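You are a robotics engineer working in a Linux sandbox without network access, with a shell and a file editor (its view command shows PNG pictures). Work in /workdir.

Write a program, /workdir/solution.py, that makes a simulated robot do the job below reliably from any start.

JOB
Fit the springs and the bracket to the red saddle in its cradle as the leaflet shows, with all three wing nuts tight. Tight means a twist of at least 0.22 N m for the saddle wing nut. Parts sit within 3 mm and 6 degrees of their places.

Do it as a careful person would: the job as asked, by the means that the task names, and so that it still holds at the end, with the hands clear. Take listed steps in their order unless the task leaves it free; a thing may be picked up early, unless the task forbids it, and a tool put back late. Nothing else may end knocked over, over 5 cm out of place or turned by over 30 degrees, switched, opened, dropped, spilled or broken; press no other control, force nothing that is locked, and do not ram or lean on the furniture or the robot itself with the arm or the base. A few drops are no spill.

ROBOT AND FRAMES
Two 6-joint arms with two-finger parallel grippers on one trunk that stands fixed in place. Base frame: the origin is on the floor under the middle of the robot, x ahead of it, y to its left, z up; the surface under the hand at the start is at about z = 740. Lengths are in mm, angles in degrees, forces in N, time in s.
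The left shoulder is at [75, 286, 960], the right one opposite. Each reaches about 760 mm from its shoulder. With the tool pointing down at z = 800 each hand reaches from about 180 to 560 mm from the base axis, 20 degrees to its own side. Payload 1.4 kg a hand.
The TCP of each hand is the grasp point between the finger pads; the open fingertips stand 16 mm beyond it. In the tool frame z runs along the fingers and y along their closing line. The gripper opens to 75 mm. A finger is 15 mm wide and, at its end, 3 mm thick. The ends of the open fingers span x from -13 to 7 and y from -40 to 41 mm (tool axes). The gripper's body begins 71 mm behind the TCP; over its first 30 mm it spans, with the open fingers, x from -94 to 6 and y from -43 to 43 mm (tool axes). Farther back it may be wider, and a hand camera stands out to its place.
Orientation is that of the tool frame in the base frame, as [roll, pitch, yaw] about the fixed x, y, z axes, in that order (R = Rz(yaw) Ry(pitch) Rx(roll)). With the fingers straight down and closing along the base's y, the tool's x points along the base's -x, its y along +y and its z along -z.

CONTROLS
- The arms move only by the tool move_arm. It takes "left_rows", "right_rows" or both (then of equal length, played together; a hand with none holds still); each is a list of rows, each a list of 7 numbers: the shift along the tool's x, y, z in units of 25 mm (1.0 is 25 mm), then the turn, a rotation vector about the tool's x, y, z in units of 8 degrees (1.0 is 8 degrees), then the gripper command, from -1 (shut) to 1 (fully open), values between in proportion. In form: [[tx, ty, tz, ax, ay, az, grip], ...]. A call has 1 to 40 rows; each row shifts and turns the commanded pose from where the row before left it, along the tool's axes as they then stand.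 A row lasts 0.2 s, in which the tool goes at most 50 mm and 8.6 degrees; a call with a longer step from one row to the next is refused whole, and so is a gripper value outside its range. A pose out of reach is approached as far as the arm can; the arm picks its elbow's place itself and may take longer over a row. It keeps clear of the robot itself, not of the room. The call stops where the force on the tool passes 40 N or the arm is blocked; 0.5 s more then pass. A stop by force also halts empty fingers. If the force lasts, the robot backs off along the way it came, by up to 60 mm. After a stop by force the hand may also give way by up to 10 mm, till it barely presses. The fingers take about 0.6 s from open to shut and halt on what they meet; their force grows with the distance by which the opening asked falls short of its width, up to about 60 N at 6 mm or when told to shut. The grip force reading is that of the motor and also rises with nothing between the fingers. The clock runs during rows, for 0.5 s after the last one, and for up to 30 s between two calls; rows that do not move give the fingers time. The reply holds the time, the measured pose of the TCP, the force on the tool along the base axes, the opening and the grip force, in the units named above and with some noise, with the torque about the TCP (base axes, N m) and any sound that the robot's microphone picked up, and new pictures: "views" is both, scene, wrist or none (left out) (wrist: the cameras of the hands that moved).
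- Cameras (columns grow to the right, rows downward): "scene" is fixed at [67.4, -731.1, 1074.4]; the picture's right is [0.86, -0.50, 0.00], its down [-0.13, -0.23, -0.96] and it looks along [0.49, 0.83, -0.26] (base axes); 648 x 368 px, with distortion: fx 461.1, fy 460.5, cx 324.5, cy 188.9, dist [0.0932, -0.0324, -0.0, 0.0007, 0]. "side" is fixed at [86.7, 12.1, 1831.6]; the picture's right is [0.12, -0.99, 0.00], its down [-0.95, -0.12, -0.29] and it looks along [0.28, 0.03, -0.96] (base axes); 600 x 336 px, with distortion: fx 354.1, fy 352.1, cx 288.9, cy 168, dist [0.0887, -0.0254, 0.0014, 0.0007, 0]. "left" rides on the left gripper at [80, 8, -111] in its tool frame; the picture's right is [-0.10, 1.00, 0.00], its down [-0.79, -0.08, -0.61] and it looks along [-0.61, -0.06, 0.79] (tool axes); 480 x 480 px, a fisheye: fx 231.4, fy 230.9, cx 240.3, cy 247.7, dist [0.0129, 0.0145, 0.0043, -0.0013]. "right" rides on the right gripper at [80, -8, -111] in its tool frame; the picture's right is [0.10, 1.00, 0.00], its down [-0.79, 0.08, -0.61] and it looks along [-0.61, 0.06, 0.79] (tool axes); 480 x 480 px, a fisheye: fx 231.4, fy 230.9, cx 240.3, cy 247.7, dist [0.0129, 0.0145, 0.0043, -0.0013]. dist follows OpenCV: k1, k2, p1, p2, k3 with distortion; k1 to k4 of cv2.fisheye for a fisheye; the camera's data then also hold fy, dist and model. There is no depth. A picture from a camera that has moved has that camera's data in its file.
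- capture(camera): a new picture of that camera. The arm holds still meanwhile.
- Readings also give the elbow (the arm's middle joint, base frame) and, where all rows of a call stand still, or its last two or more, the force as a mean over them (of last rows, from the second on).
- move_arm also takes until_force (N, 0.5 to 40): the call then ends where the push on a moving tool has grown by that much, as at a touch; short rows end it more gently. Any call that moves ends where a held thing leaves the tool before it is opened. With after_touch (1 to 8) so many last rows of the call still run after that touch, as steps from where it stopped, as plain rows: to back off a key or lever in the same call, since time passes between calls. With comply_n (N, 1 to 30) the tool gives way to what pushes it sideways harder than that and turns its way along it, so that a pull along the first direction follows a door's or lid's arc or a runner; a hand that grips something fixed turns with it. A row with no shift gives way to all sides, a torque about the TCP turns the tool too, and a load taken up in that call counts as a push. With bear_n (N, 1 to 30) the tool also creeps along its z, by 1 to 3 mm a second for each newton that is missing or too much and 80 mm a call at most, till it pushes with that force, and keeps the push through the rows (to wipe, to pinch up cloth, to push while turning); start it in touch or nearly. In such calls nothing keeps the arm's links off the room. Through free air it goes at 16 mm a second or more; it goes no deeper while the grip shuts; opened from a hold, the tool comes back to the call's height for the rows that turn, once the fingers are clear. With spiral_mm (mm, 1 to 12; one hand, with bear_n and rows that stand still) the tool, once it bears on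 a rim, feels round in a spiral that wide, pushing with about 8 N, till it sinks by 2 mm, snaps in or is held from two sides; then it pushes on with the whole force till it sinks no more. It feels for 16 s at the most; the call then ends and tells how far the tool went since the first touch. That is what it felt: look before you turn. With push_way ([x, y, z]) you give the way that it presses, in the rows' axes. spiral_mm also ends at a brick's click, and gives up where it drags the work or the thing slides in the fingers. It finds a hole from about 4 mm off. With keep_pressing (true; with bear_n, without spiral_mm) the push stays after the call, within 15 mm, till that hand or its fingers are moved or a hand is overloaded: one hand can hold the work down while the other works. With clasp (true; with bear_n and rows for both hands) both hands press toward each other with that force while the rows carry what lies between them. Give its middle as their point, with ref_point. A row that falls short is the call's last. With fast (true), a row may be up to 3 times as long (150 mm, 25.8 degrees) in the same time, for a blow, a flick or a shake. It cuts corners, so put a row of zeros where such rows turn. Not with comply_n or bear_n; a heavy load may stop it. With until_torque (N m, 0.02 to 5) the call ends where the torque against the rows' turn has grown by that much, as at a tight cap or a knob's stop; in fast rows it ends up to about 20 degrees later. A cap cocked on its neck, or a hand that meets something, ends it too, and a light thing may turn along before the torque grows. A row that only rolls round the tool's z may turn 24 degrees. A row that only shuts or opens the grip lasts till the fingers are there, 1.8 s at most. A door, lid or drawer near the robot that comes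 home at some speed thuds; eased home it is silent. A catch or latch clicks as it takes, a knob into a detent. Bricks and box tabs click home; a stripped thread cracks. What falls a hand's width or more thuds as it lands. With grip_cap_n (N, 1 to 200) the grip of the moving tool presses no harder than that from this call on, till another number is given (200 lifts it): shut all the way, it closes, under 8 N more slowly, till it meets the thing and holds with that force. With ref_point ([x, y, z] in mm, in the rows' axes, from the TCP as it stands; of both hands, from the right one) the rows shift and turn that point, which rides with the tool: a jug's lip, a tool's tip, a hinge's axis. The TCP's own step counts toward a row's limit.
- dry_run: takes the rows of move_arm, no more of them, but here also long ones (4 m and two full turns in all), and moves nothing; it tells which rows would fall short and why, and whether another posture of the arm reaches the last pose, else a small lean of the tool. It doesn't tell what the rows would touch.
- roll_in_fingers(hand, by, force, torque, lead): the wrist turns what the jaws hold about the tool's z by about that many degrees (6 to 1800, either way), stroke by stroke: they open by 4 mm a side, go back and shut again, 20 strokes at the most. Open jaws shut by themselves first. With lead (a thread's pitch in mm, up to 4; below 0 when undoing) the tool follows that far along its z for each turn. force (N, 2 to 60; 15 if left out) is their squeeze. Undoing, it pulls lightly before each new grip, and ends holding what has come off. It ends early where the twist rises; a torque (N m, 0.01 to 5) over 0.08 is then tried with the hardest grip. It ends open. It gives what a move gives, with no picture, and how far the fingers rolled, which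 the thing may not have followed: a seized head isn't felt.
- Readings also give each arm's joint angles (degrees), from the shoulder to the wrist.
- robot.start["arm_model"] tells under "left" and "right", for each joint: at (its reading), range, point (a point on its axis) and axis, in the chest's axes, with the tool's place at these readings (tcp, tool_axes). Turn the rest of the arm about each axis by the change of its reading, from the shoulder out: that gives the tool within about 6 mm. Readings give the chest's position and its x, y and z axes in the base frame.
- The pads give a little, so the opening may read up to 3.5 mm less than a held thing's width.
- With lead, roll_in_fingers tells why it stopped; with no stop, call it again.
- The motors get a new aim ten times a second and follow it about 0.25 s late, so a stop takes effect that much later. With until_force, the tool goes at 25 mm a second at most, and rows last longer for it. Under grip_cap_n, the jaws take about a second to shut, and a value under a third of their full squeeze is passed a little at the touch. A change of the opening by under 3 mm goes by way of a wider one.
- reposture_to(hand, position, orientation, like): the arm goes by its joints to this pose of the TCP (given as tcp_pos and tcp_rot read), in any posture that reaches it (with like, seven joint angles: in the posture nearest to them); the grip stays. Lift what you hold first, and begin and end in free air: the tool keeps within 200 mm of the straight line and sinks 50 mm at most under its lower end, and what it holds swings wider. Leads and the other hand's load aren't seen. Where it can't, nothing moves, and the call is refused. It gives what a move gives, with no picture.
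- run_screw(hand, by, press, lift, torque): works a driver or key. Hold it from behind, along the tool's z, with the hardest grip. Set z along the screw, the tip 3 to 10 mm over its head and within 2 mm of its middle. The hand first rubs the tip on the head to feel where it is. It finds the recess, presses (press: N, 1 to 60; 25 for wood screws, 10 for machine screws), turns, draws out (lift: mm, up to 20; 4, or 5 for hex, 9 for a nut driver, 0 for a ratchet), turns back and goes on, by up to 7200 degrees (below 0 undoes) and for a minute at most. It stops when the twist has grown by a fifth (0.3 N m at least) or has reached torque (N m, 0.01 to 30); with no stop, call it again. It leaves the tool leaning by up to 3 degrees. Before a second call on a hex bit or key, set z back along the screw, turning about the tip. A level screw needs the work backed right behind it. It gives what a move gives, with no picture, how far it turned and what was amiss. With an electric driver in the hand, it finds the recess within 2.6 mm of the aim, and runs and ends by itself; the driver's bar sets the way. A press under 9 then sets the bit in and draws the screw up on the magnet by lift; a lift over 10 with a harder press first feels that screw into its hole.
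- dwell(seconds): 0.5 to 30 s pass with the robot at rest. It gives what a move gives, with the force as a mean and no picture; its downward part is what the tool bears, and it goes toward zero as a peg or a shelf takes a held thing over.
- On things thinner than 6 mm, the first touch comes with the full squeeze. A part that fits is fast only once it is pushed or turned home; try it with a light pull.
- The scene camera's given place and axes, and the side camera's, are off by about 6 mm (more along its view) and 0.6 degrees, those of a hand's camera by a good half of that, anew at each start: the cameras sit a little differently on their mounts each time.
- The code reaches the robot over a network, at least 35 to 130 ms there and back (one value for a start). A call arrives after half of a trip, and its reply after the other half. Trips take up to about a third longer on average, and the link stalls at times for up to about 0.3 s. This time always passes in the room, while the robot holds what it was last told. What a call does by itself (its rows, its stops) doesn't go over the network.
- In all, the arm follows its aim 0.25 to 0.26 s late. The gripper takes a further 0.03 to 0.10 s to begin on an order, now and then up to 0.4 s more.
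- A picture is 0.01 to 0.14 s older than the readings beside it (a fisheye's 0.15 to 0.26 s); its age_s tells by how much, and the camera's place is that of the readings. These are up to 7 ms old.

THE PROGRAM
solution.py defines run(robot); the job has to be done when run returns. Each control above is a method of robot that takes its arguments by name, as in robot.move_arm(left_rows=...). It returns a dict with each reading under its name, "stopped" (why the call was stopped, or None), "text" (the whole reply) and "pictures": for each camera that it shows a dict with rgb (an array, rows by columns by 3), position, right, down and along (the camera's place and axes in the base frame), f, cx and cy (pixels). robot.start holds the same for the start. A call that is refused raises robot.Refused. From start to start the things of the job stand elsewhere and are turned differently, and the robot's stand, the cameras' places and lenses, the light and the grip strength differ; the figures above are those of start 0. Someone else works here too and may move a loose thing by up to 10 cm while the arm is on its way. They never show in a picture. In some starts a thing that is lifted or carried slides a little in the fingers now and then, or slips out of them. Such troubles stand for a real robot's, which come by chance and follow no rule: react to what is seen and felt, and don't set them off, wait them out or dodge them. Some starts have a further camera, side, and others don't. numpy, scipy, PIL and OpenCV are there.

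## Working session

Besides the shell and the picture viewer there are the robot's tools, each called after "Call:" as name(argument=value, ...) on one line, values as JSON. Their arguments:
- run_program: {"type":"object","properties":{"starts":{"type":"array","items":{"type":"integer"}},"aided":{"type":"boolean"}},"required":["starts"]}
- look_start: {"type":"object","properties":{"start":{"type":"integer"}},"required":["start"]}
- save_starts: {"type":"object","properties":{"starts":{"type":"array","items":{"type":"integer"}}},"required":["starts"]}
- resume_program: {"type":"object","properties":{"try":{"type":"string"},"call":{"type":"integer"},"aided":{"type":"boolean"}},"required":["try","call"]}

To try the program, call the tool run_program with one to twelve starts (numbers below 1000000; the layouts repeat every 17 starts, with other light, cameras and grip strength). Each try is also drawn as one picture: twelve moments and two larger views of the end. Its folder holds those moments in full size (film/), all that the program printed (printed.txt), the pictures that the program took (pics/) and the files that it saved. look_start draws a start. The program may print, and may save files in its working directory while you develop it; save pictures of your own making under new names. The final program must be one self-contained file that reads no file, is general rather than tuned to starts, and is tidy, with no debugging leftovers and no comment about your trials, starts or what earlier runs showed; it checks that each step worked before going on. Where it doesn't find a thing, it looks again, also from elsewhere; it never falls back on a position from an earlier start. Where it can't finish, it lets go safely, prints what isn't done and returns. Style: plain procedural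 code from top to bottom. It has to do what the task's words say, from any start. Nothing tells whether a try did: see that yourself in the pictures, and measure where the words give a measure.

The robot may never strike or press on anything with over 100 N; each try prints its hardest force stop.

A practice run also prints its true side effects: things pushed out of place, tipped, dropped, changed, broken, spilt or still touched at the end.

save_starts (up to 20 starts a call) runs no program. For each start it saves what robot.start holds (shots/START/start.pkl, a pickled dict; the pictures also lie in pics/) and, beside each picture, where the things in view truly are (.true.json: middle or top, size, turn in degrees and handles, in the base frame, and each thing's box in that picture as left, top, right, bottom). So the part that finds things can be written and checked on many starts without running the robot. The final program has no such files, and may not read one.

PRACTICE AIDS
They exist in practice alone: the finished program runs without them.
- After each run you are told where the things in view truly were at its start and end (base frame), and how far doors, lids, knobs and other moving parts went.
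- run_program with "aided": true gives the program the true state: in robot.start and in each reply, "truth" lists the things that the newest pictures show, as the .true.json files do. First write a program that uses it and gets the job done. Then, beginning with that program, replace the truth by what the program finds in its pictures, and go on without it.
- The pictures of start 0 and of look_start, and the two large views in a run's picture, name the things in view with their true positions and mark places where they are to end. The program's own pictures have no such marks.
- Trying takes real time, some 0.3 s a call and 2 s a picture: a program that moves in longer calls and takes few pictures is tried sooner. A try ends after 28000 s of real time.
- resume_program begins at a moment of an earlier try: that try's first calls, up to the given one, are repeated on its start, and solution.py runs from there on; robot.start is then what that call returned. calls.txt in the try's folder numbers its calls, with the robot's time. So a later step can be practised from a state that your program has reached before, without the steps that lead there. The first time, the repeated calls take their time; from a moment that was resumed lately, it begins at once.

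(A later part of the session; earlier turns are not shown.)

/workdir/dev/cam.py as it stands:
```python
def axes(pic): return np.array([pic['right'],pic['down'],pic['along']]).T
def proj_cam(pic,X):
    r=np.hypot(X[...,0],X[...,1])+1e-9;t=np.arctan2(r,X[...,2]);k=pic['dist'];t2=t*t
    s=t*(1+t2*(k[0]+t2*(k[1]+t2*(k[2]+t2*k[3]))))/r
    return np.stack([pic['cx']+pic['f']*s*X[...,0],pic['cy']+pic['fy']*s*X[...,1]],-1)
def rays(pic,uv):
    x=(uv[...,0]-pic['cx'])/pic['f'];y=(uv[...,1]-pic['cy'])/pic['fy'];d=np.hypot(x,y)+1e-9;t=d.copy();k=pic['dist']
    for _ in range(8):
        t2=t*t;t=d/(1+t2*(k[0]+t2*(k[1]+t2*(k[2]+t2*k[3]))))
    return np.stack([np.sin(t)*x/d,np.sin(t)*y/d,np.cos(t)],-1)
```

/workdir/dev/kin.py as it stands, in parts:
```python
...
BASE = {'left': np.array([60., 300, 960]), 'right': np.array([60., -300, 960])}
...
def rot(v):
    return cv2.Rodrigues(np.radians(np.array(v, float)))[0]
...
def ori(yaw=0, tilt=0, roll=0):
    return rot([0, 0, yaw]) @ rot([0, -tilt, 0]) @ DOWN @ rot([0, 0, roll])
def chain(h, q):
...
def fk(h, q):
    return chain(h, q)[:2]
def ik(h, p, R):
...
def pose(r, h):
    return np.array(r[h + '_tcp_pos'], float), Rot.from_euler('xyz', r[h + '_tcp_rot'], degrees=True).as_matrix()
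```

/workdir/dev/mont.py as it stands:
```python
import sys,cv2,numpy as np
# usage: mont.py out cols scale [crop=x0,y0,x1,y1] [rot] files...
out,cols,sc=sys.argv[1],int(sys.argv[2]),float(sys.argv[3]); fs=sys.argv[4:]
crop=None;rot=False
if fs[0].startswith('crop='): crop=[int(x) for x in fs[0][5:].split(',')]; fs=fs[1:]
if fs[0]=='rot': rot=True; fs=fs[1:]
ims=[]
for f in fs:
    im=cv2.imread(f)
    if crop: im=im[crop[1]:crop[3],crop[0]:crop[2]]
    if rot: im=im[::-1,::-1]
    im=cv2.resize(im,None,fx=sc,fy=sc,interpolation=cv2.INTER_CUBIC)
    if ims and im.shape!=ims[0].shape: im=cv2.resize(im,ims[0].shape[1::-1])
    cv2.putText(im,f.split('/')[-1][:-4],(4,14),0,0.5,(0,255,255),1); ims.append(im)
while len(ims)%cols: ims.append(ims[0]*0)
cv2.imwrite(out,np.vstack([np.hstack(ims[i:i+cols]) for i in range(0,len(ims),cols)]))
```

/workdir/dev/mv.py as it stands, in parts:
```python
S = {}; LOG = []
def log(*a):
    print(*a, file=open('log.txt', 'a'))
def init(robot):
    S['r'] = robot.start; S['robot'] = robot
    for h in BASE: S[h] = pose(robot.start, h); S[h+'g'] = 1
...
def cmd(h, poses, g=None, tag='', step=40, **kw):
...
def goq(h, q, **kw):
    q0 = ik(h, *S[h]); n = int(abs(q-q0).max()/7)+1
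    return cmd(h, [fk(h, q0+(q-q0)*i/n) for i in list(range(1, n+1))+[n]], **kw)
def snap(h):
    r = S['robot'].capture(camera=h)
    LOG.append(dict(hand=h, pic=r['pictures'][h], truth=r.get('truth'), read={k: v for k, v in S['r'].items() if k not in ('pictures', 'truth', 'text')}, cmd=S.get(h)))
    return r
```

```bash
cd /workdir; cat > dev/fitm.py <<'E'
import sys
exec(open('dev/kin.py').read());exec(open('dev/cam.py').read())
from scipy.optimize import least_squares
CAM={'left':(np.array([80.5,8,-111]),rot([-28.44,-31.36,91.78])),'right':(np.array([80.5,-8,-111]),rot([-30.56,-27.7,81.11]))}
def torq(h,q):
    p,R,P,A=chain(h,q)
    ms=[(1,1.3,(P[1]+P[2])/2),(2,.9,(P[2]+P[3])/2),(3,.46,(P[3]+P[4])/2),(4,.35,P[4]),(5,.7,P[4]+R@[5,0,70])]
    return np.array([sum(m*9.81e-3*np.cross(c-P[j],[0,0,-1])@A[j] for k,m,c in ms if k>=j) for j in range(6)])
def load(s,src):
    L=pickle.load(open(f'runs/004_start{s}/log.pkl','rb'));D=pickle.load(open(f'tmp/sfm{s}.pkl','rb'));E=[]
    for i,e in enumerate(L):
        if D['n'][i]<50: continue
        h=e['hand'];c=e['pic']
        R=Rot.from_matrix(axes(c)).as_matrix()@CAM[h][1].T
        qc=ik(h,c['position']-R@CAM[h][0],R);qt=ik(h,*pose(e['read'],h))
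        q=qc if src=='cam' else qt
        C=np.linalg.inv(D['H'][6*i:6*i+6,6*i:6*i+6])
        E.append(dict(h=h,q=q,t=torq(h,q),lag=ik(h,*e['cmd'])-qt,O=D['O'][i],R=D['R'][i],C=C,d=c['position']-pose(e['read'],h)[0]-R@CAM[h][0]))
    return E
def fit(E,h,feat,sig):
    E=[e for e in E if e['h']==h];F=[feat(e) for e in E];n=F[0].shape[1]
    W=[np.linalg.inv(np.linalg.cholesky(e['C']+np.diag([.15**2]*3+[np.radians(.04)**2]*3))) for e in E]
    def raw(x):
        out=[]
        for e,f in zip(E,F):
            p,R=fk(h,e['q']+f@x[13:]);G=rot(x[3:6])
            o=G@(p+R@(CAM[h][0]+x[7:10])-BASE[h])*(1+x[6]/100)+BASE[h]+x[:3];Rc=G@R@rot(x[10:13])@CAM[h][1]
            out.append(np.r_[o-e['O'],cv2.Rodrigues(Rc@e['R'].T)[0].ravel()])
        return np.array(out)
    sg=np.r_[[30]*3,[5]*3,5,[3]*3,[.4]*3,np.ones(n)*sig]
    r=least_squares(lambda x:np.r_[np.concatenate([w@v for w,v in zip(W,raw(x))]),x/sg],np.zeros(13+n),method='lm')
    v=raw(r.x);v[:,3:]*=57.3
    return r.x,v,np.sqrt(np.mean(r.fun**2)),E
I=np.eye(6)
MOD={'off':lambda e:I,'+tau':lambda e:np.c_[I,np.diag(e['t'])[:,1:5]],
 '+sgn':lambda e:np.c_[I,np.diag(e['t'])[:,1:5],np.diag(np.tanh(e['t']/.05))[:,3:5]],
 '+lag':lambda e:np.c_[I,np.diag(e['t'])[:,1:5],np.diag(np.tanh(e['lag']/.1))],
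 '+scale':lambda e:np.c_[I,np.diag(e['t'])[:,1:5],np.diag(e['q']-[0,40,80,50,0,0])/57.3]}
if __name__=='__main__':
  for s in (17,18,19):
    for h in BASE:
      for src in ('cam','tcp'):
        E=load(s,src)
        for k,f in MOD.items():
            if src=='tcp' and k!='+tau': continue
            x,v,c,_=fit(E,h,f,3);print(s,h,src,k,'chi %.2f'%c,v.std(0),x[13:] if k!='off' else x)
E
time python3 dev/fitm.py
```

```text
17 left cam off chi 2.20 [0.71 0.76 0.59 0.11 0.14 0.15] [-11.72 -13.86   6.73  -0.98   2.14   0.75   0.72   3.11   0.81  -2.76  -0.21   0.09   0.02   0.29   0.65  -0.81  -2.32  -1.92   2.03]
17 left cam +tau chi 2.00 [0.65 0.72 0.54 0.09 0.13 0.15] [ 0.23 -0.46  0.26 -2.09 -1.97  1.99  0.06 -0.16  0.55  1.67]
17 left cam +sgn chi 1.96 [0.63 0.72 0.53 0.09 0.13 0.15] [ 0.13 -0.45  0.07 -1.99 -1.96  1.99  0.06 -0.14  0.58  0.4  -0.05  0.14]
17 left cam +lag chi 1.24 [0.6  0.63 0.5  0.08 0.12 0.09] [ 0.35  0.03 -0.39 -2.27 -1.98  2.06  0.04 -0.05  0.39  0.97 -0.14 -0.05 -0.02 -0.   -0.08 -0.04]
17 left cam +scale chi 1.91 [0.63 0.69 0.52 0.08 0.12 0.15] [ 0.61 -0.95 -1.04 -1.42 -1.97  2.02  0.12 -0.03 -0.12  2.36 -0.07 -0.38  0.08 -0.46  0.39 -0.03]
17 left tcp +tau chi 2.02 [0.69 0.74 0.52 0.1  0.13 0.15] [ 0.34 -0.43  0.1  -2.19 -1.97  1.97  0.06 -0.11  0.51  1.79]
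17 right cam off chi 2.19 [0.53 0.7  0.4  0.12 0.1  0.15] [  4.85 -18.06  17.66  -0.79   1.59   1.39   0.39   5.39   6.32  -5.82  -0.06   0.08  -0.2    0.27   0.92  -0.14  -2.93   0.51   3.39]
17 right cam +tau chi 1.95 [0.51 0.56 0.38 0.08 0.08 0.14] [ 0.26 -0.31  0.37 -2.65  0.56  3.4   0.06 -0.05  0.34  1.23]
17 right cam +sgn chi 1.94 [0.51 0.56 0.38 0.08 0.09 0.14] [ 0.46 -0.31  0.38 -2.65  0.56  3.41  0.06 -0.05  0.36  1.8  -0.01 -0.07]
17 right cam +lag chi 1.08 [0.41 0.36 0.34 0.06 0.07 0.06] [ 0.02  0.29 -0.33 -2.61  0.58  3.41  0.04  0.02  0.25  0.75 -0.15 -0.02  0.   -0.01 -0.07 -0.05]
17 right cam +scale chi 1.84 [0.45 0.58 0.31 0.07 0.08 0.13] [ 0.49 -0.46 -0.71 -2.38  0.56  3.43  0.12  0.01  0.35  3.11 -0.11 -0.03  0.47  0.21  0.84 -0.05]
17 right tcp +tau chi 1.98 [0.44 0.63 0.35 0.09 0.09 0.15] [ 0.44 -0.21  0.35 -2.68  0.58  3.38  0.05 -0.05  0.29  1.25]
18 left cam off chi 1.93 [0.54 0.91 0.48 0.11 0.11 0.15] [  7.16  11.89 -13.8    0.01  -0.8   -0.61   1.67   3.73   0.93  -9.65   0.06  -0.36  -0.12  -0.3    0.12  -0.23   2.09  -1.06  -5.16]
18 left cam +tau chi 1.78 [0.47 0.94 0.53 0.09 0.11 0.15] [ 0.04 -1.14  0.31  2.15 -1.03 -5.16  0.07 -0.01  0.38  1.56]
18 left cam +sgn chi 1.77 [0.47 0.93 0.52 0.09 0.11 0.15] [-0.24 -1.14  0.31  2.1  -1.03 -5.16  0.07 -0.01  0.38  2.1   0.03 -0.07]
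18 left cam +lag chi 1.32 [0.48 0.66 0.49 0.07 0.11 0.09] [-0.15 -0.94  0.15  2.05 -1.06 -5.22  0.07  0.02  0.33  1.07 -0.12 -0.02 -0.    0.01 -0.1  -0.07]
18 left cam +scale chi 1.61 [0.43 0.79 0.43 0.07 0.1  0.11] [-0.27 -0.56 -0.98  1.99 -1.01 -5.15  0.11  0.06  0.44  2.52 -0.31 -0.3   0.45  0.37  0.53 -0.06]
18 left tcp +tau chi 1.81 [0.43 0.93 0.5  0.08 0.11 0.15] [-0.16 -1.    0.39  2.11 -1.06 -5.19  0.06 -0.02  0.37  1.59]
18 right cam off chi 2.29 [0.43 0.81 0.43 0.11 0.11 0.17] [-7.31 -3.73 -6.48  0.02 -0.83  0.13  1.68 -1.58 -1.23 -4.38 -0.24 -0.14  0.11 -0.26  0.69 -0.07 -0.41  1.1   3.21]
18 right cam +tau chi 2.14 [0.4  0.73 0.43 0.07 0.07 0.17] [-0.04 -0.06 -0.05 -0.3   1.1   3.21  0.04  0.03  0.39  1.48]
18 right cam +sgn chi 2.10 [0.4  0.73 0.43 0.07 0.07 0.17] [-0.11 -0.09 -0.08 -0.29  1.08  3.23  0.04  0.04  0.38 -0.6   0.01  0.21]
18 right cam +lag chi 1.25 [0.31 0.5  0.47 0.07 0.07 0.07] [-0.51  0.18 -0.49 -0.17  0.96  3.16  0.03  0.07  0.27  1.1  -0.15 -0.03 -0.    0.   -0.07 -0.05]
18 right cam +scale chi 1.95 [0.35 0.73 0.44 0.08 0.07 0.14] [-0.2  -0.91  0.67 -0.47  1.04  3.23  0.14 -0.12  0.63  0.15 -0.2  -0.75 -0.03  0.19 -0.51 -0.14]
18 right tcp +tau chi 2.17 [0.4  0.72 0.45 0.08 0.07 0.17] [-0.58 -0.02 -0.34 -0.25  1.09  3.25  0.03  0.09  0.32  1.54]
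19 left cam off chi 2.32 [0.73 0.92 0.51 0.09 0.15 0.21] [ -4.67   3.22 -10.65  -0.33  -2.41  -0.58  -0.33   0.74   1.49  -4.47   0.04  -0.19  -0.06  -0.33   1.25   0.2   -2.6   -2.15  -0.05]
19 left cam +tau chi 2.16 [0.74 0.8  0.48 0.07 0.12 0.2 ] [-0.25  0.49  0.74 -2.41 -2.19 -0.08  0.04 -0.08  0.43  1.59]
19 left cam +sgn chi 2.14 [0.74 0.8  0.47 0.07 0.12 0.2 ] [ 0.04  0.51  0.77 -2.46 -2.19 -0.08  0.04 -0.08  0.41  1.67  0.03 -0.01]
19 left cam +lag chi 1.49 [0.53 0.56 0.5  0.07 0.11 0.13] [-0.16  0.83 -0.02 -2.31 -2.19 -0.06  0.03  0.02  0.3   0.94 -0.13 -0.01 -0.01 -0.02 -0.07 -0.08]
19 left cam +scale chi 1.91 [0.55 0.75 0.49 0.08 0.11 0.15] [-0.12  0.82 -0.3  -2.02 -2.2  -0.08  0.02  0.04  0.2  -2.57 -0.03  0.17  0.11 -0.12 -1.74 -0.18]
19 left tcp +tau chi 2.18 [0.73 0.78 0.43 0.08 0.12 0.21] [-0.28  0.52  0.75 -2.5  -2.28 -0.09  0.04 -0.06  0.43  1.63]
19 right cam off chi 5.10 [1.08 0.92 1.26 0.18 0.36 0.15] [ 25.63   3.02 -13.88  -0.11  -2.82  -0.31  -0.91   2.52  -1.76  -4.94  -0.37   0.23   0.08  -0.02   1.45  -0.08   5.88  -0.94   0.96]
19 right cam +tau chi 4.64 [0.98 0.98 1.16 0.15 0.34 0.14] [-0.11 -0.48  5.37  6.82 -0.95  0.92  0.13 -1.18  1.34  1.74]
19 right cam +sgn chi 4.55 [0.99 0.96 1.15 0.15 0.33 0.13] [ 0.04 -0.44  5.4   5.45 -0.89  0.98  0.13 -1.18  1.26 -1.59  1.45  0.44]
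19 right cam +lag chi 4.20 [0.9  0.52 1.19 0.13 0.33 0.08] [ 0.29 -0.2   5.13  6.55 -1.02  0.98  0.1  -1.11  1.42  1.15 -0.16 -0.   -0.06  0.03 -0.07 -0.05]
19 right cam +scale chi 4.43 [0.93 1.   1.1  0.14 0.34 0.12] [-0.1   8.52 -0.25  5.08 -0.79  0.96 -0.63 -0.03  1.92 -0.39 -0.04  5.27  0.88  1.67 -1.09 -0.09]
19 right tcp +tau chi 4.25 [0.88 1.   1.07 0.14 0.3  0.14] [-0.16 -0.48  5.05  6.8  -1.02  0.93  0.13 -1.12  1.37  1.66]
real	0m40.013s
user	0m37.893s
sys	0m0.248s
```

```bash
cd /workdir
cat dev/kin.py dev/mv.py > solution.py; cat >> solution.py <<'E'
CAM={'left':(np.array([80.5,8,-111]),rot([-28.44,-31.36,91.78])),'right':(np.array([80.5,-8,-111]),rot([-30.56,-27.7,81.11]))}
def run(robot):
    init(robot)
    goq('right',ik('right',np.array([440,-330,880.]),ori(0,0)))
    goq('left',ik('left',np.array([440,380,860.]),ori(0,0)))
    for g in (1,.5,0,-.5,-.8,-1):
        for h in BASE:
            cmd(h,[S[h]]*4,g=g);snap(h)
    goq('left',ik('left',np.array([400,60,900.]),ori(0,0)),g=1)
    for p,R in (([440,-70,880],ori(45,35)),([400,-60,900],ori(75,35)),([470,-70,860],ori(30,20))):
        q=ik('right',np.array(p,float),R);log(q)
        goq('right',q,g=1);snap('right');snap('scene')
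    cmd('left',[S['left']]*4,g=-1);snap('right')
    goq('right',ik('right',np.array([440,-70,880.]),ori(45,35)));snap('right')
    goq('left',ik('left',np.array([400,10,900.]),ori(70,0)),g=-1);snap('right');snap('scene')
    cmd('left',[S['left']]*4,g=-.3);snap('right')
    cmd('left',[S['left']]*4,g=1);snap('right');snap('scene')
    goq('left',np.array([0,0,90,70,0,0.]))
    for yaw in (-30,60):
        goq('right',ik('right',np.array([250,-420,900.]),ori(yaw,0)));snap('scene')
    goq('right',ik('right',np.array([560,-110,900.]),ori(0,80)),g=-1);snap('scene')
    cmd('right',[([560,-110,770],ori(0,80))],until_force=10,step=10);snap('scene');snap('right');log(S['r']['text'])
    pickle.dump(LOG,open('log.pkl','wb'))
E
```

```text
(no output)
```

Call:
run_program(starts=[0], aided=true)

```text
start 0: the program ran to its end; ended at 70 s after 58 calls; force stops 0; side effects: none; picture: runs/005_start0/film.png
truly, at the start (base frame, mm): rubber pad middle [303.0, 40.0, 746.0], turned 40.0 degrees; saddle washer middle [409.0, -56.0, 758.0], turned -77.0 degrees; rubber pad middle [646.0, -154.0, 753.0], turned -20.0 degrees; saddle washer middle [460.0, -151.0, 750.0], turned -75.0 degrees; rubber pad middle [346.0, -79.0, 755.0], turned 120.0 degrees; saddle washer middle [410.0, -165.0, 750.0], turned -98.0 degrees; coil spring middle [426.0, -252.0, 760.0], turned -111.0 degrees; spring cup middle [474.0, -70.0, 754.0], turned 108.0 degrees; coil spring middle [739.0, -126.0, 760.0], turned 38.0 degrees; spring cup middle [708.0, -221.0, 745.0], turned -104.0 degrees; nose spacer middle [502.0, -207.0, 771.0], turned 9.0 degrees; saddle bracket middle [487.0, 528.0, 777.0], turned -97.0 degrees; saddle wing nut middle [541.0, -117.0,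 760.0], turned -103.0 degrees; saddle wing nut middle [358.0, -162.0, 760.0], turned 64.0 degrees; saddle wing nut middle [328.0, -288.0, 751.0], turned -126.0 degrees; pedal block middle [445.0, -335.0, 776.0], turned -80.0 degrees
truly, at the end (base frame, mm): rubber pad middle [303.0, 40.0, 746.0], turned 40.0 degrees; saddle washer middle [409.0, -56.0, 758.0], turned -77.0 degrees; rubber pad middle [646.0, -154.0, 753.0], turned -20.0 degrees; saddle washer middle [460.0, -151.0, 750.0], turned -75.0 degrees; rubber pad middle [346.0, -79.0, 755.0], turned 120.0 degrees; saddle washer middle [410.0, -165.0, 750.0], turned -98.0 degrees; coil spring middle [426.0, -252.0, 760.0], turned -111.0 degrees; spring cup middle [474.0, -70.0, 754.0], turned 108.0 degrees; coil spring middle [739.0, -126.0, 760.0], turned 38.0 degrees; spring cup middle [708.0, -221.0, 745.0], turned -104.0 degrees; nose spacer middle [502.0, -207.0, 771.0], turned 9.0 degrees; saddle bracket middle [487.0, 528.0, 777.0], turned -97.0 degrees; saddle wing nut middle [541.0, -117.0, 760.0], turned -103.0 degrees; saddle wing nut middle [358.0, -162.0, 760.0], turned 64.0 degrees; saddle wing nut middle [328.0, -288.0, 751.0], turned -126.0 degrees; pedal block middle [445.0, -335.0, 776.0], turned -80.0 degrees
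```

```bash
cd /workdir; d=$(ls -d runs/* | tail -1); cut -c1-250 $d/log.txt | tail -48 | grep -v left_; ls $d/pics/*.png | xargs -n1 basename | tr '\n' ' '; python3 dev/mont.py tmp/a.png 2 1.5 $(ls $d/pics/*scene.png | tail -4);  python3 dev/mont.py tmp/b.png 4 1 rot $(ls $d/pics/*right.png | tail -9 | head -8)
```

```text
 l [440. 380. 860.] err [0.8 1.5 3.8] dq [ 0.16 -0.51 -0.13  0.1  -0.1  -0.04] F [-1.0, 0.0, -0.1] w 56.1  11.5
 r [ 440. -330.  880.] err [-1.4 -0.3  3.8] dq [-0.13 -0.49 -0.08  0.58 -0.2  -0.13] F [-0.8, 0.9, 0.5] w 56.1  13.2
 l [440. 380. 860.] err [0.3 1.4 2.9] dq [ 0.17 -0.25 -0.29  0.33 -0.06 -0.03] F [-0.6, 0.2, -0.6] w 38.0  14.9
 r [ 440. -330.  880.] err [-1.  -0.6  3.7] dq [-0.13 -0.49 -0.07  0.47 -0.11 -0.13] F [-0.3, 0.1, -0.7] w 38.0  16.6
 l [440. 380. 860.] err [1.1 1.4 1.4] dq [ 0.14 -0.3   0.09 -0.32 -0.1  -0.07] F [0.9, 0.4, 0.4] w 18.9  18.3
 r [ 440. -330.  880.] err [-0.3 -0.9  3.6] dq [-0.18 -0.52 -0.03  0.26 -0.12 -0.08] F [0.8, -0.3, 0.9] w 18.9  20.0
 l [440. 380. 860.] err [-0.4  1.1  1.6] dq [ 0.14 -0.25  0.03  0.11 -0.08 -0.06] F [-0.9, 0.2, -0.8] w 8.0  21.9
 r [ 440. -330.  880.] err [-0.7 -1.2  3.7] dq [-0.17 -0.52 -0.04  0.36 -0.01 -0.17] F [-2.0, 1.5, 0.1] w 8.0  23.6
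 l [440. 380. 860.] err [0.5 1.4 1.5] dq [ 0.14 -0.24  0.01 -0.09 -0.14 -0.06] F [-0.3, -0.1, 0.4] w 0.0  25.6
 r [ 440. -330.  880.] err [ 0.1 -1.1  3.5] dq [-0.16 -0.53 -0.01  0.14 -0.03 -0.16] F [0.4, 0.1, 0.7] w 0.0  27.3
 l [400.  60. 900.] err [-0.7  1.1  1.6] dq [ 0.2  -1.03  1.36 -0.89  0.35  0.2 ] F [-2.0, 1.6, -0.7] w 75.0  31.0
[ 29.09  21.18 106.76  18.1   -9.05 -13.15]
 r [440. -70. 880.] err [ 0.6 -6.4 -2.7] dq [-0.77  0.15  0.15  0.43 -0.01  0.07] F [1.7, -1.0, 0.8] w 75.0  34.2
[ 29.37  18.05 104.94  30.92 -24.21 -39.94]
 r [400. -60. 900.] err [-1.8 -3.4 -4.4] dq [-0.18  0.13  0.62 -0.07  0.34  0.4 ] F [0.0, -1.1, -0.2] w 75.0  36.0
[29.27 38.82 79.83 41.35 -0.25 -0.69]
 r [470. -70. 860.] err [-6.5 -0.1 15.1] dq [-0.09 -2.13  0.    2.17 -1.64 -1.21] F [-4.2, -5.0, 3.6] w 75.0  38.7
 l [400.  60. 900.] err [-1.7  5.7 -6.2] dq [ 0.29  0.42  0.84  0.11 -0.67 -0.2 ] F [-0.3, 0.2, -0.3] w 0.0  40.9
 r [440. -70. 880.] err [ 0.2 -1.4 -5. ] dq [-0.14  0.84 -0.29  0.25  0.14  0.25] F [1.2, 0.7, -0.4] w 75.0  42.6
 l [400.  10. 900.] err [-10.8   6.3  -4.3] dq [-0.01  0.46  0.22  2.45  0.27  0.88] F [-1.1, -0.1, 0.1] w 0.0  45.7
 l [400.  10. 900.] err [-9.5  5.6 -4.4] dq [0.01 0.4  0.34 1.98 0.27 0.91] F [-0.1, 0.8, -0.1] w 25.8  47.6
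 l [400.  10. 900.] err [-20.5  10.   -3.2] dq [-0.22 -0.11  1.01  4.    0.58  1.28] F [-3.3, 3.1, 0.0] w 74.3  49.3
 l [ 365.84  300.   1043.14] err [ 3.36 -0.1   0.06] dq [-0.04  0.35 -0.3  -0.45 -0.12 -0.32] F [0.9, -0.7, 1.2] w 74.8  53.5
 r [ 250. -420.  900.] err [ 2.6  0.8 -1.2] dq [ 0.32  0.58 -0.3  -0.17 -0.3  -0.08] F [0.3, -0.4, -0.6] w 75.0  57.9
 r [ 250. -420.  900.] err [ 1.  -1.3  0.3] dq [-0.29  0.25 -0.31 -0.06 -0.08  0.11] F [0.5, -1.4, -0.1] w 75.0  61.2
 r [ 560. -110.  900.] err [-1.4 -1.1 -0.2] dq [-0.08 -0.52  0.19  0.96 -0.27 -0.38] F [-0.9, -0.8, 1.6] w 0.0  66.0
 r [ 560 -110  770] err [ 0.8  0.7 59.9] dq [  0.03 -12.08   3.82   7.56  -0.09  -0.51] F [0.3, 1.3, 0.0] w 0.0 stopped in row 10 (right hand): the force on the tool changed by as much as was asked; the commanded pose now lies on the row's line, as f
clock: 70.2
right_tcp_pos: [560.8, -109.3, 829.9]
right_tcp_rot: [-179.1, 80.6, -178.9]
right_wrist_force: [0.3, 1.3, 0.0]
right_wrist_torque: [-0.01, 0.09, -0.06]
right_gripper_width: 0.0
right_grip_force: 46.0
right_joint angles: [29.0, 46.5, 0.0, 121.7, -67.6, 118.3, 5.0]
right_elbow: [245.1, -197.9, 1142.1]
right joints allow a turn about the tool's z of: [110.0, -120.0]
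chest position: [-0.1, 0.2, 960.0]
chest axes: [[1.0, 0.0, 0.0], [0.0, 1.0, 0.0], [0.0, 0.0, 1.0]]
stopped in row 10 (right hand): the force on the tool changed by as much as was asked; the commanded pose now lies on the row's line, as far along as the tool got
000_left.png 000_right.png 000_scene.png 000_side.png 005_left.png 007_right.png 009_left.png 012_right.png 014_left.png 016_right.png 019_left.png 021_right.png 023_left.png 026_right.png 028_left.png 030_right.png 034_right.png 035_scene.png 037_right.png 038_scene.png 040_right.png 041_scene.png 043_right.png 045_right.png 048_right.png 049_scene.png 051_right.png 053_right.png 054_scene.png 058_scene.png 060_scene.png 062_scene.png 064_scene.png 065_right.png 
```

View /workdir/tmp/a.png

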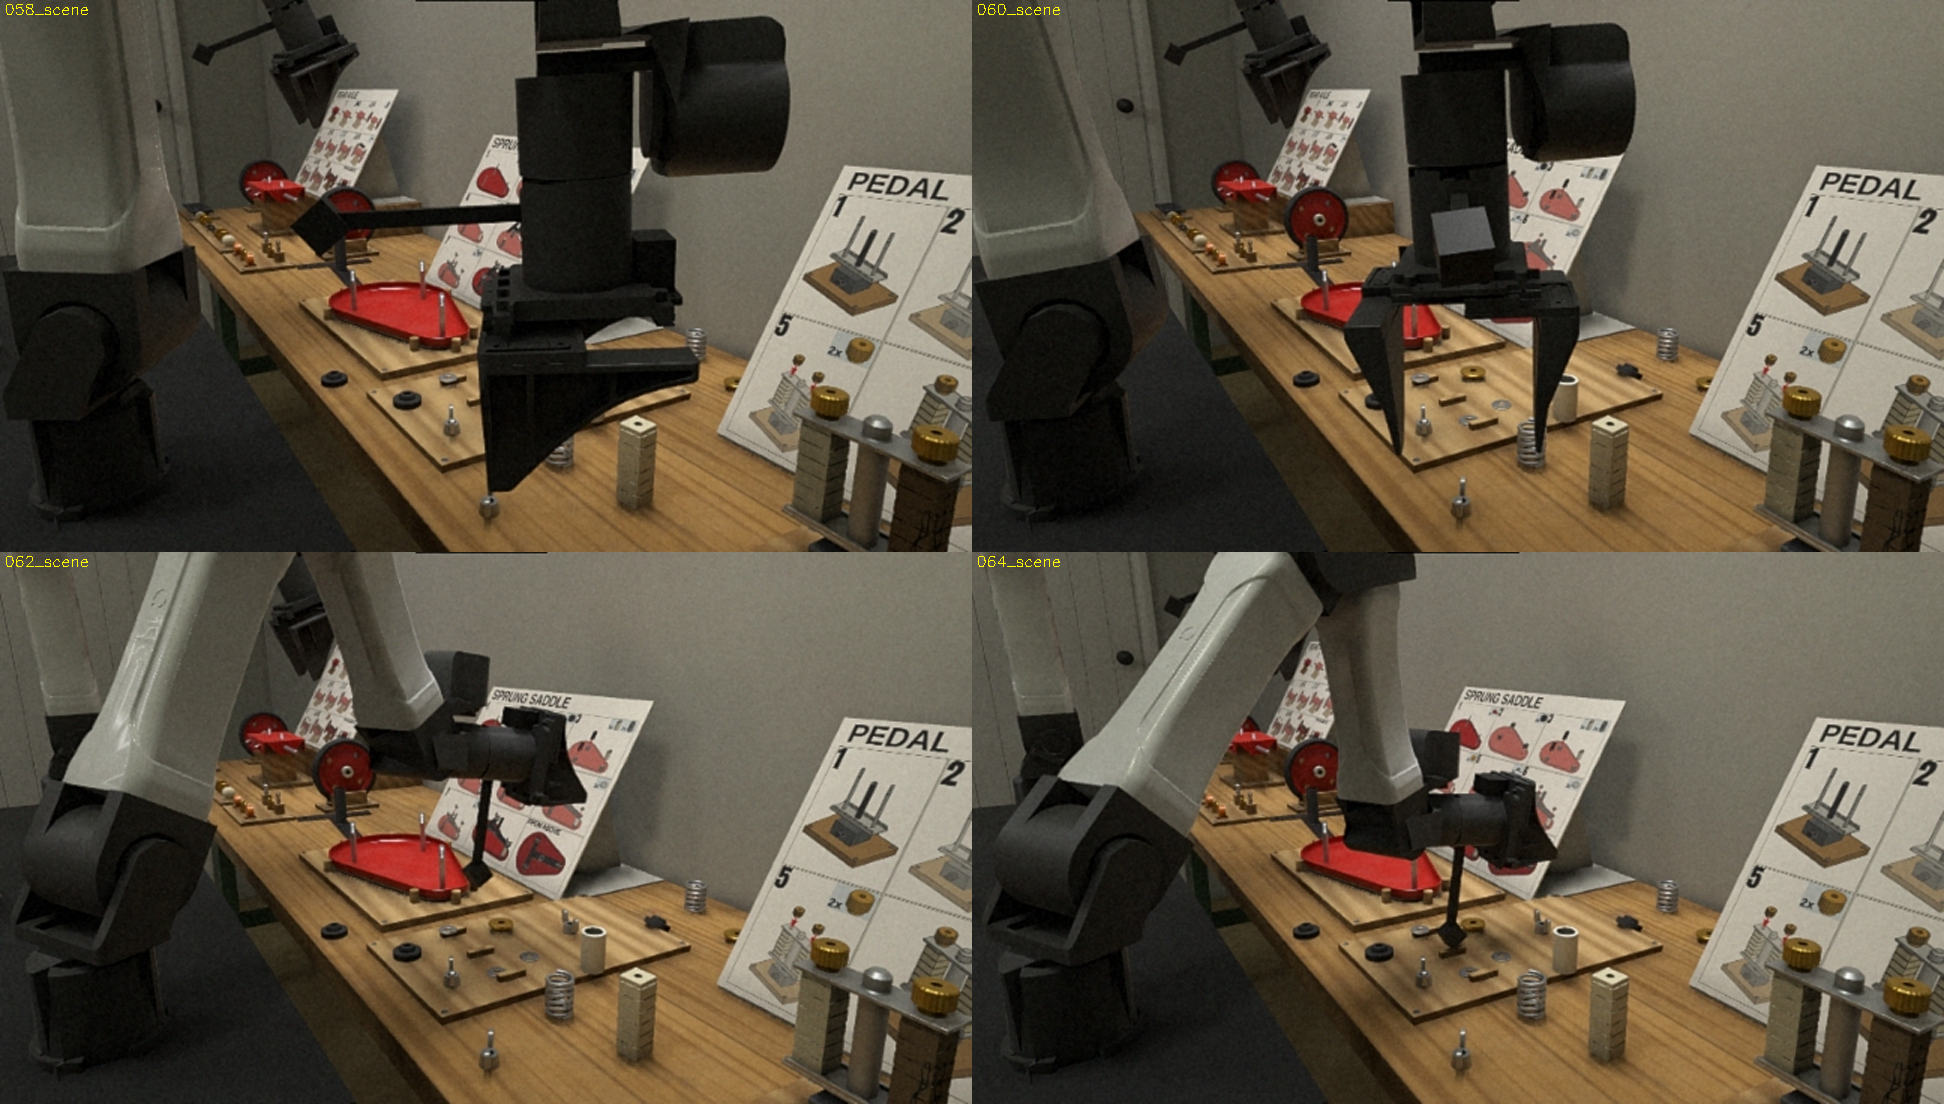

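View /workdir/tmp/b.png

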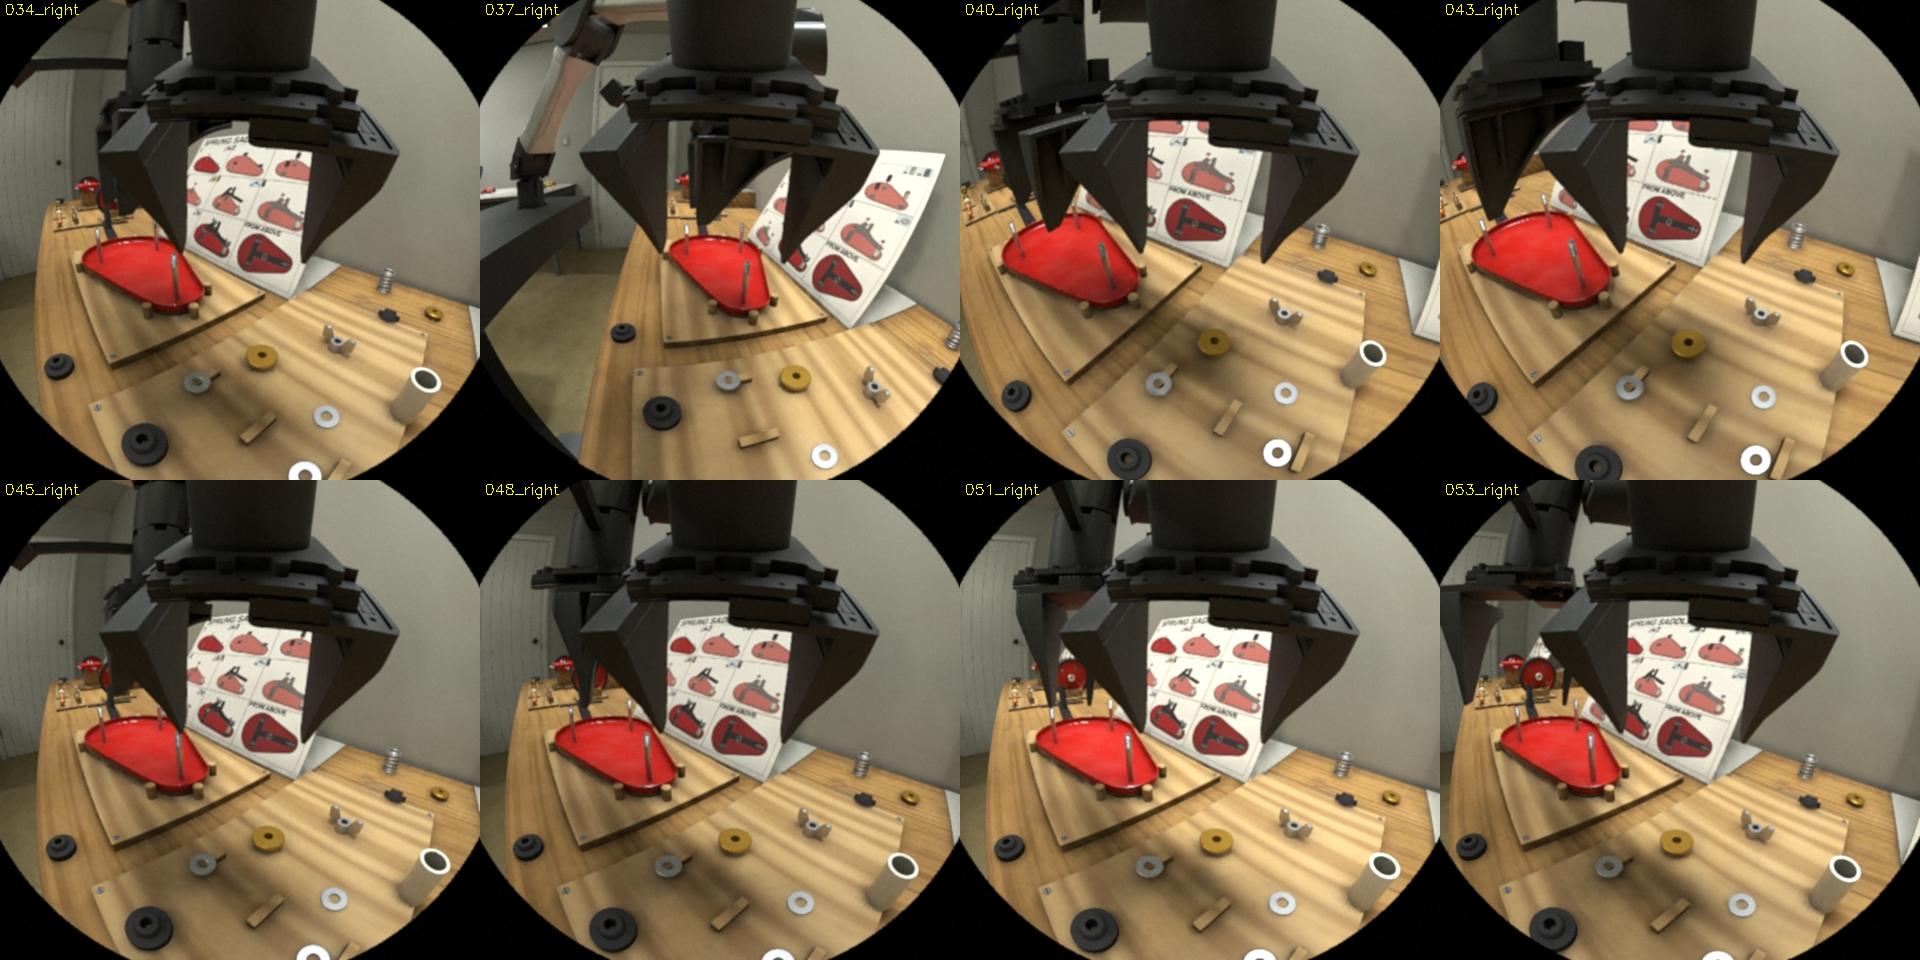

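```bash
cd /workdir
python3 - <<'E'
exec(open('dev/kin.py').read());exec(open('dev/cam.py').read())
CAM={'left':(np.array([80.5,8,-111]),rot([-28.44,-31.36,91.78])),'right':(np.array([80.5,-8,-111]),rot([-30.56,-27.7,81.11]))}
L=pickle.load(open('runs/005_start0/log.pkl','rb'));ims=[]
for i in (0,4,8,1,5,11):
    e=L[i];h=e['hand'];c=e['pic'];w=e['read'][h+'_gripper_width']
    im=(255*(c['rgb'][200:350,130:350,::-1]/255)**.5).astype(np.uint8);im=cv2.resize(im,None,fx=3,fy=3,interpolation=cv2.INTER_CUBIC)
    for s in (-1,1):
      for X in ([6,s*w/2,16],[-6,s*w/2,16],[6,s*w/2,0],[6,s*w/2,-30],[0,s*w/2,0]):
        u=(proj_cam(c,(np.array(X)-CAM[h][0])@CAM[h][1])-[130,200]+.5)*3-.5;cv2.circle(im,tuple(int(round(v)) for v in u),2,(0,255,0),-1)
    ims.append(im)
cv2.imwrite('tmp/a.png',np.vstack([np.hstack(ims[:3]),np.hstack(ims[3:])]))
E
```

```text
(no output)
```

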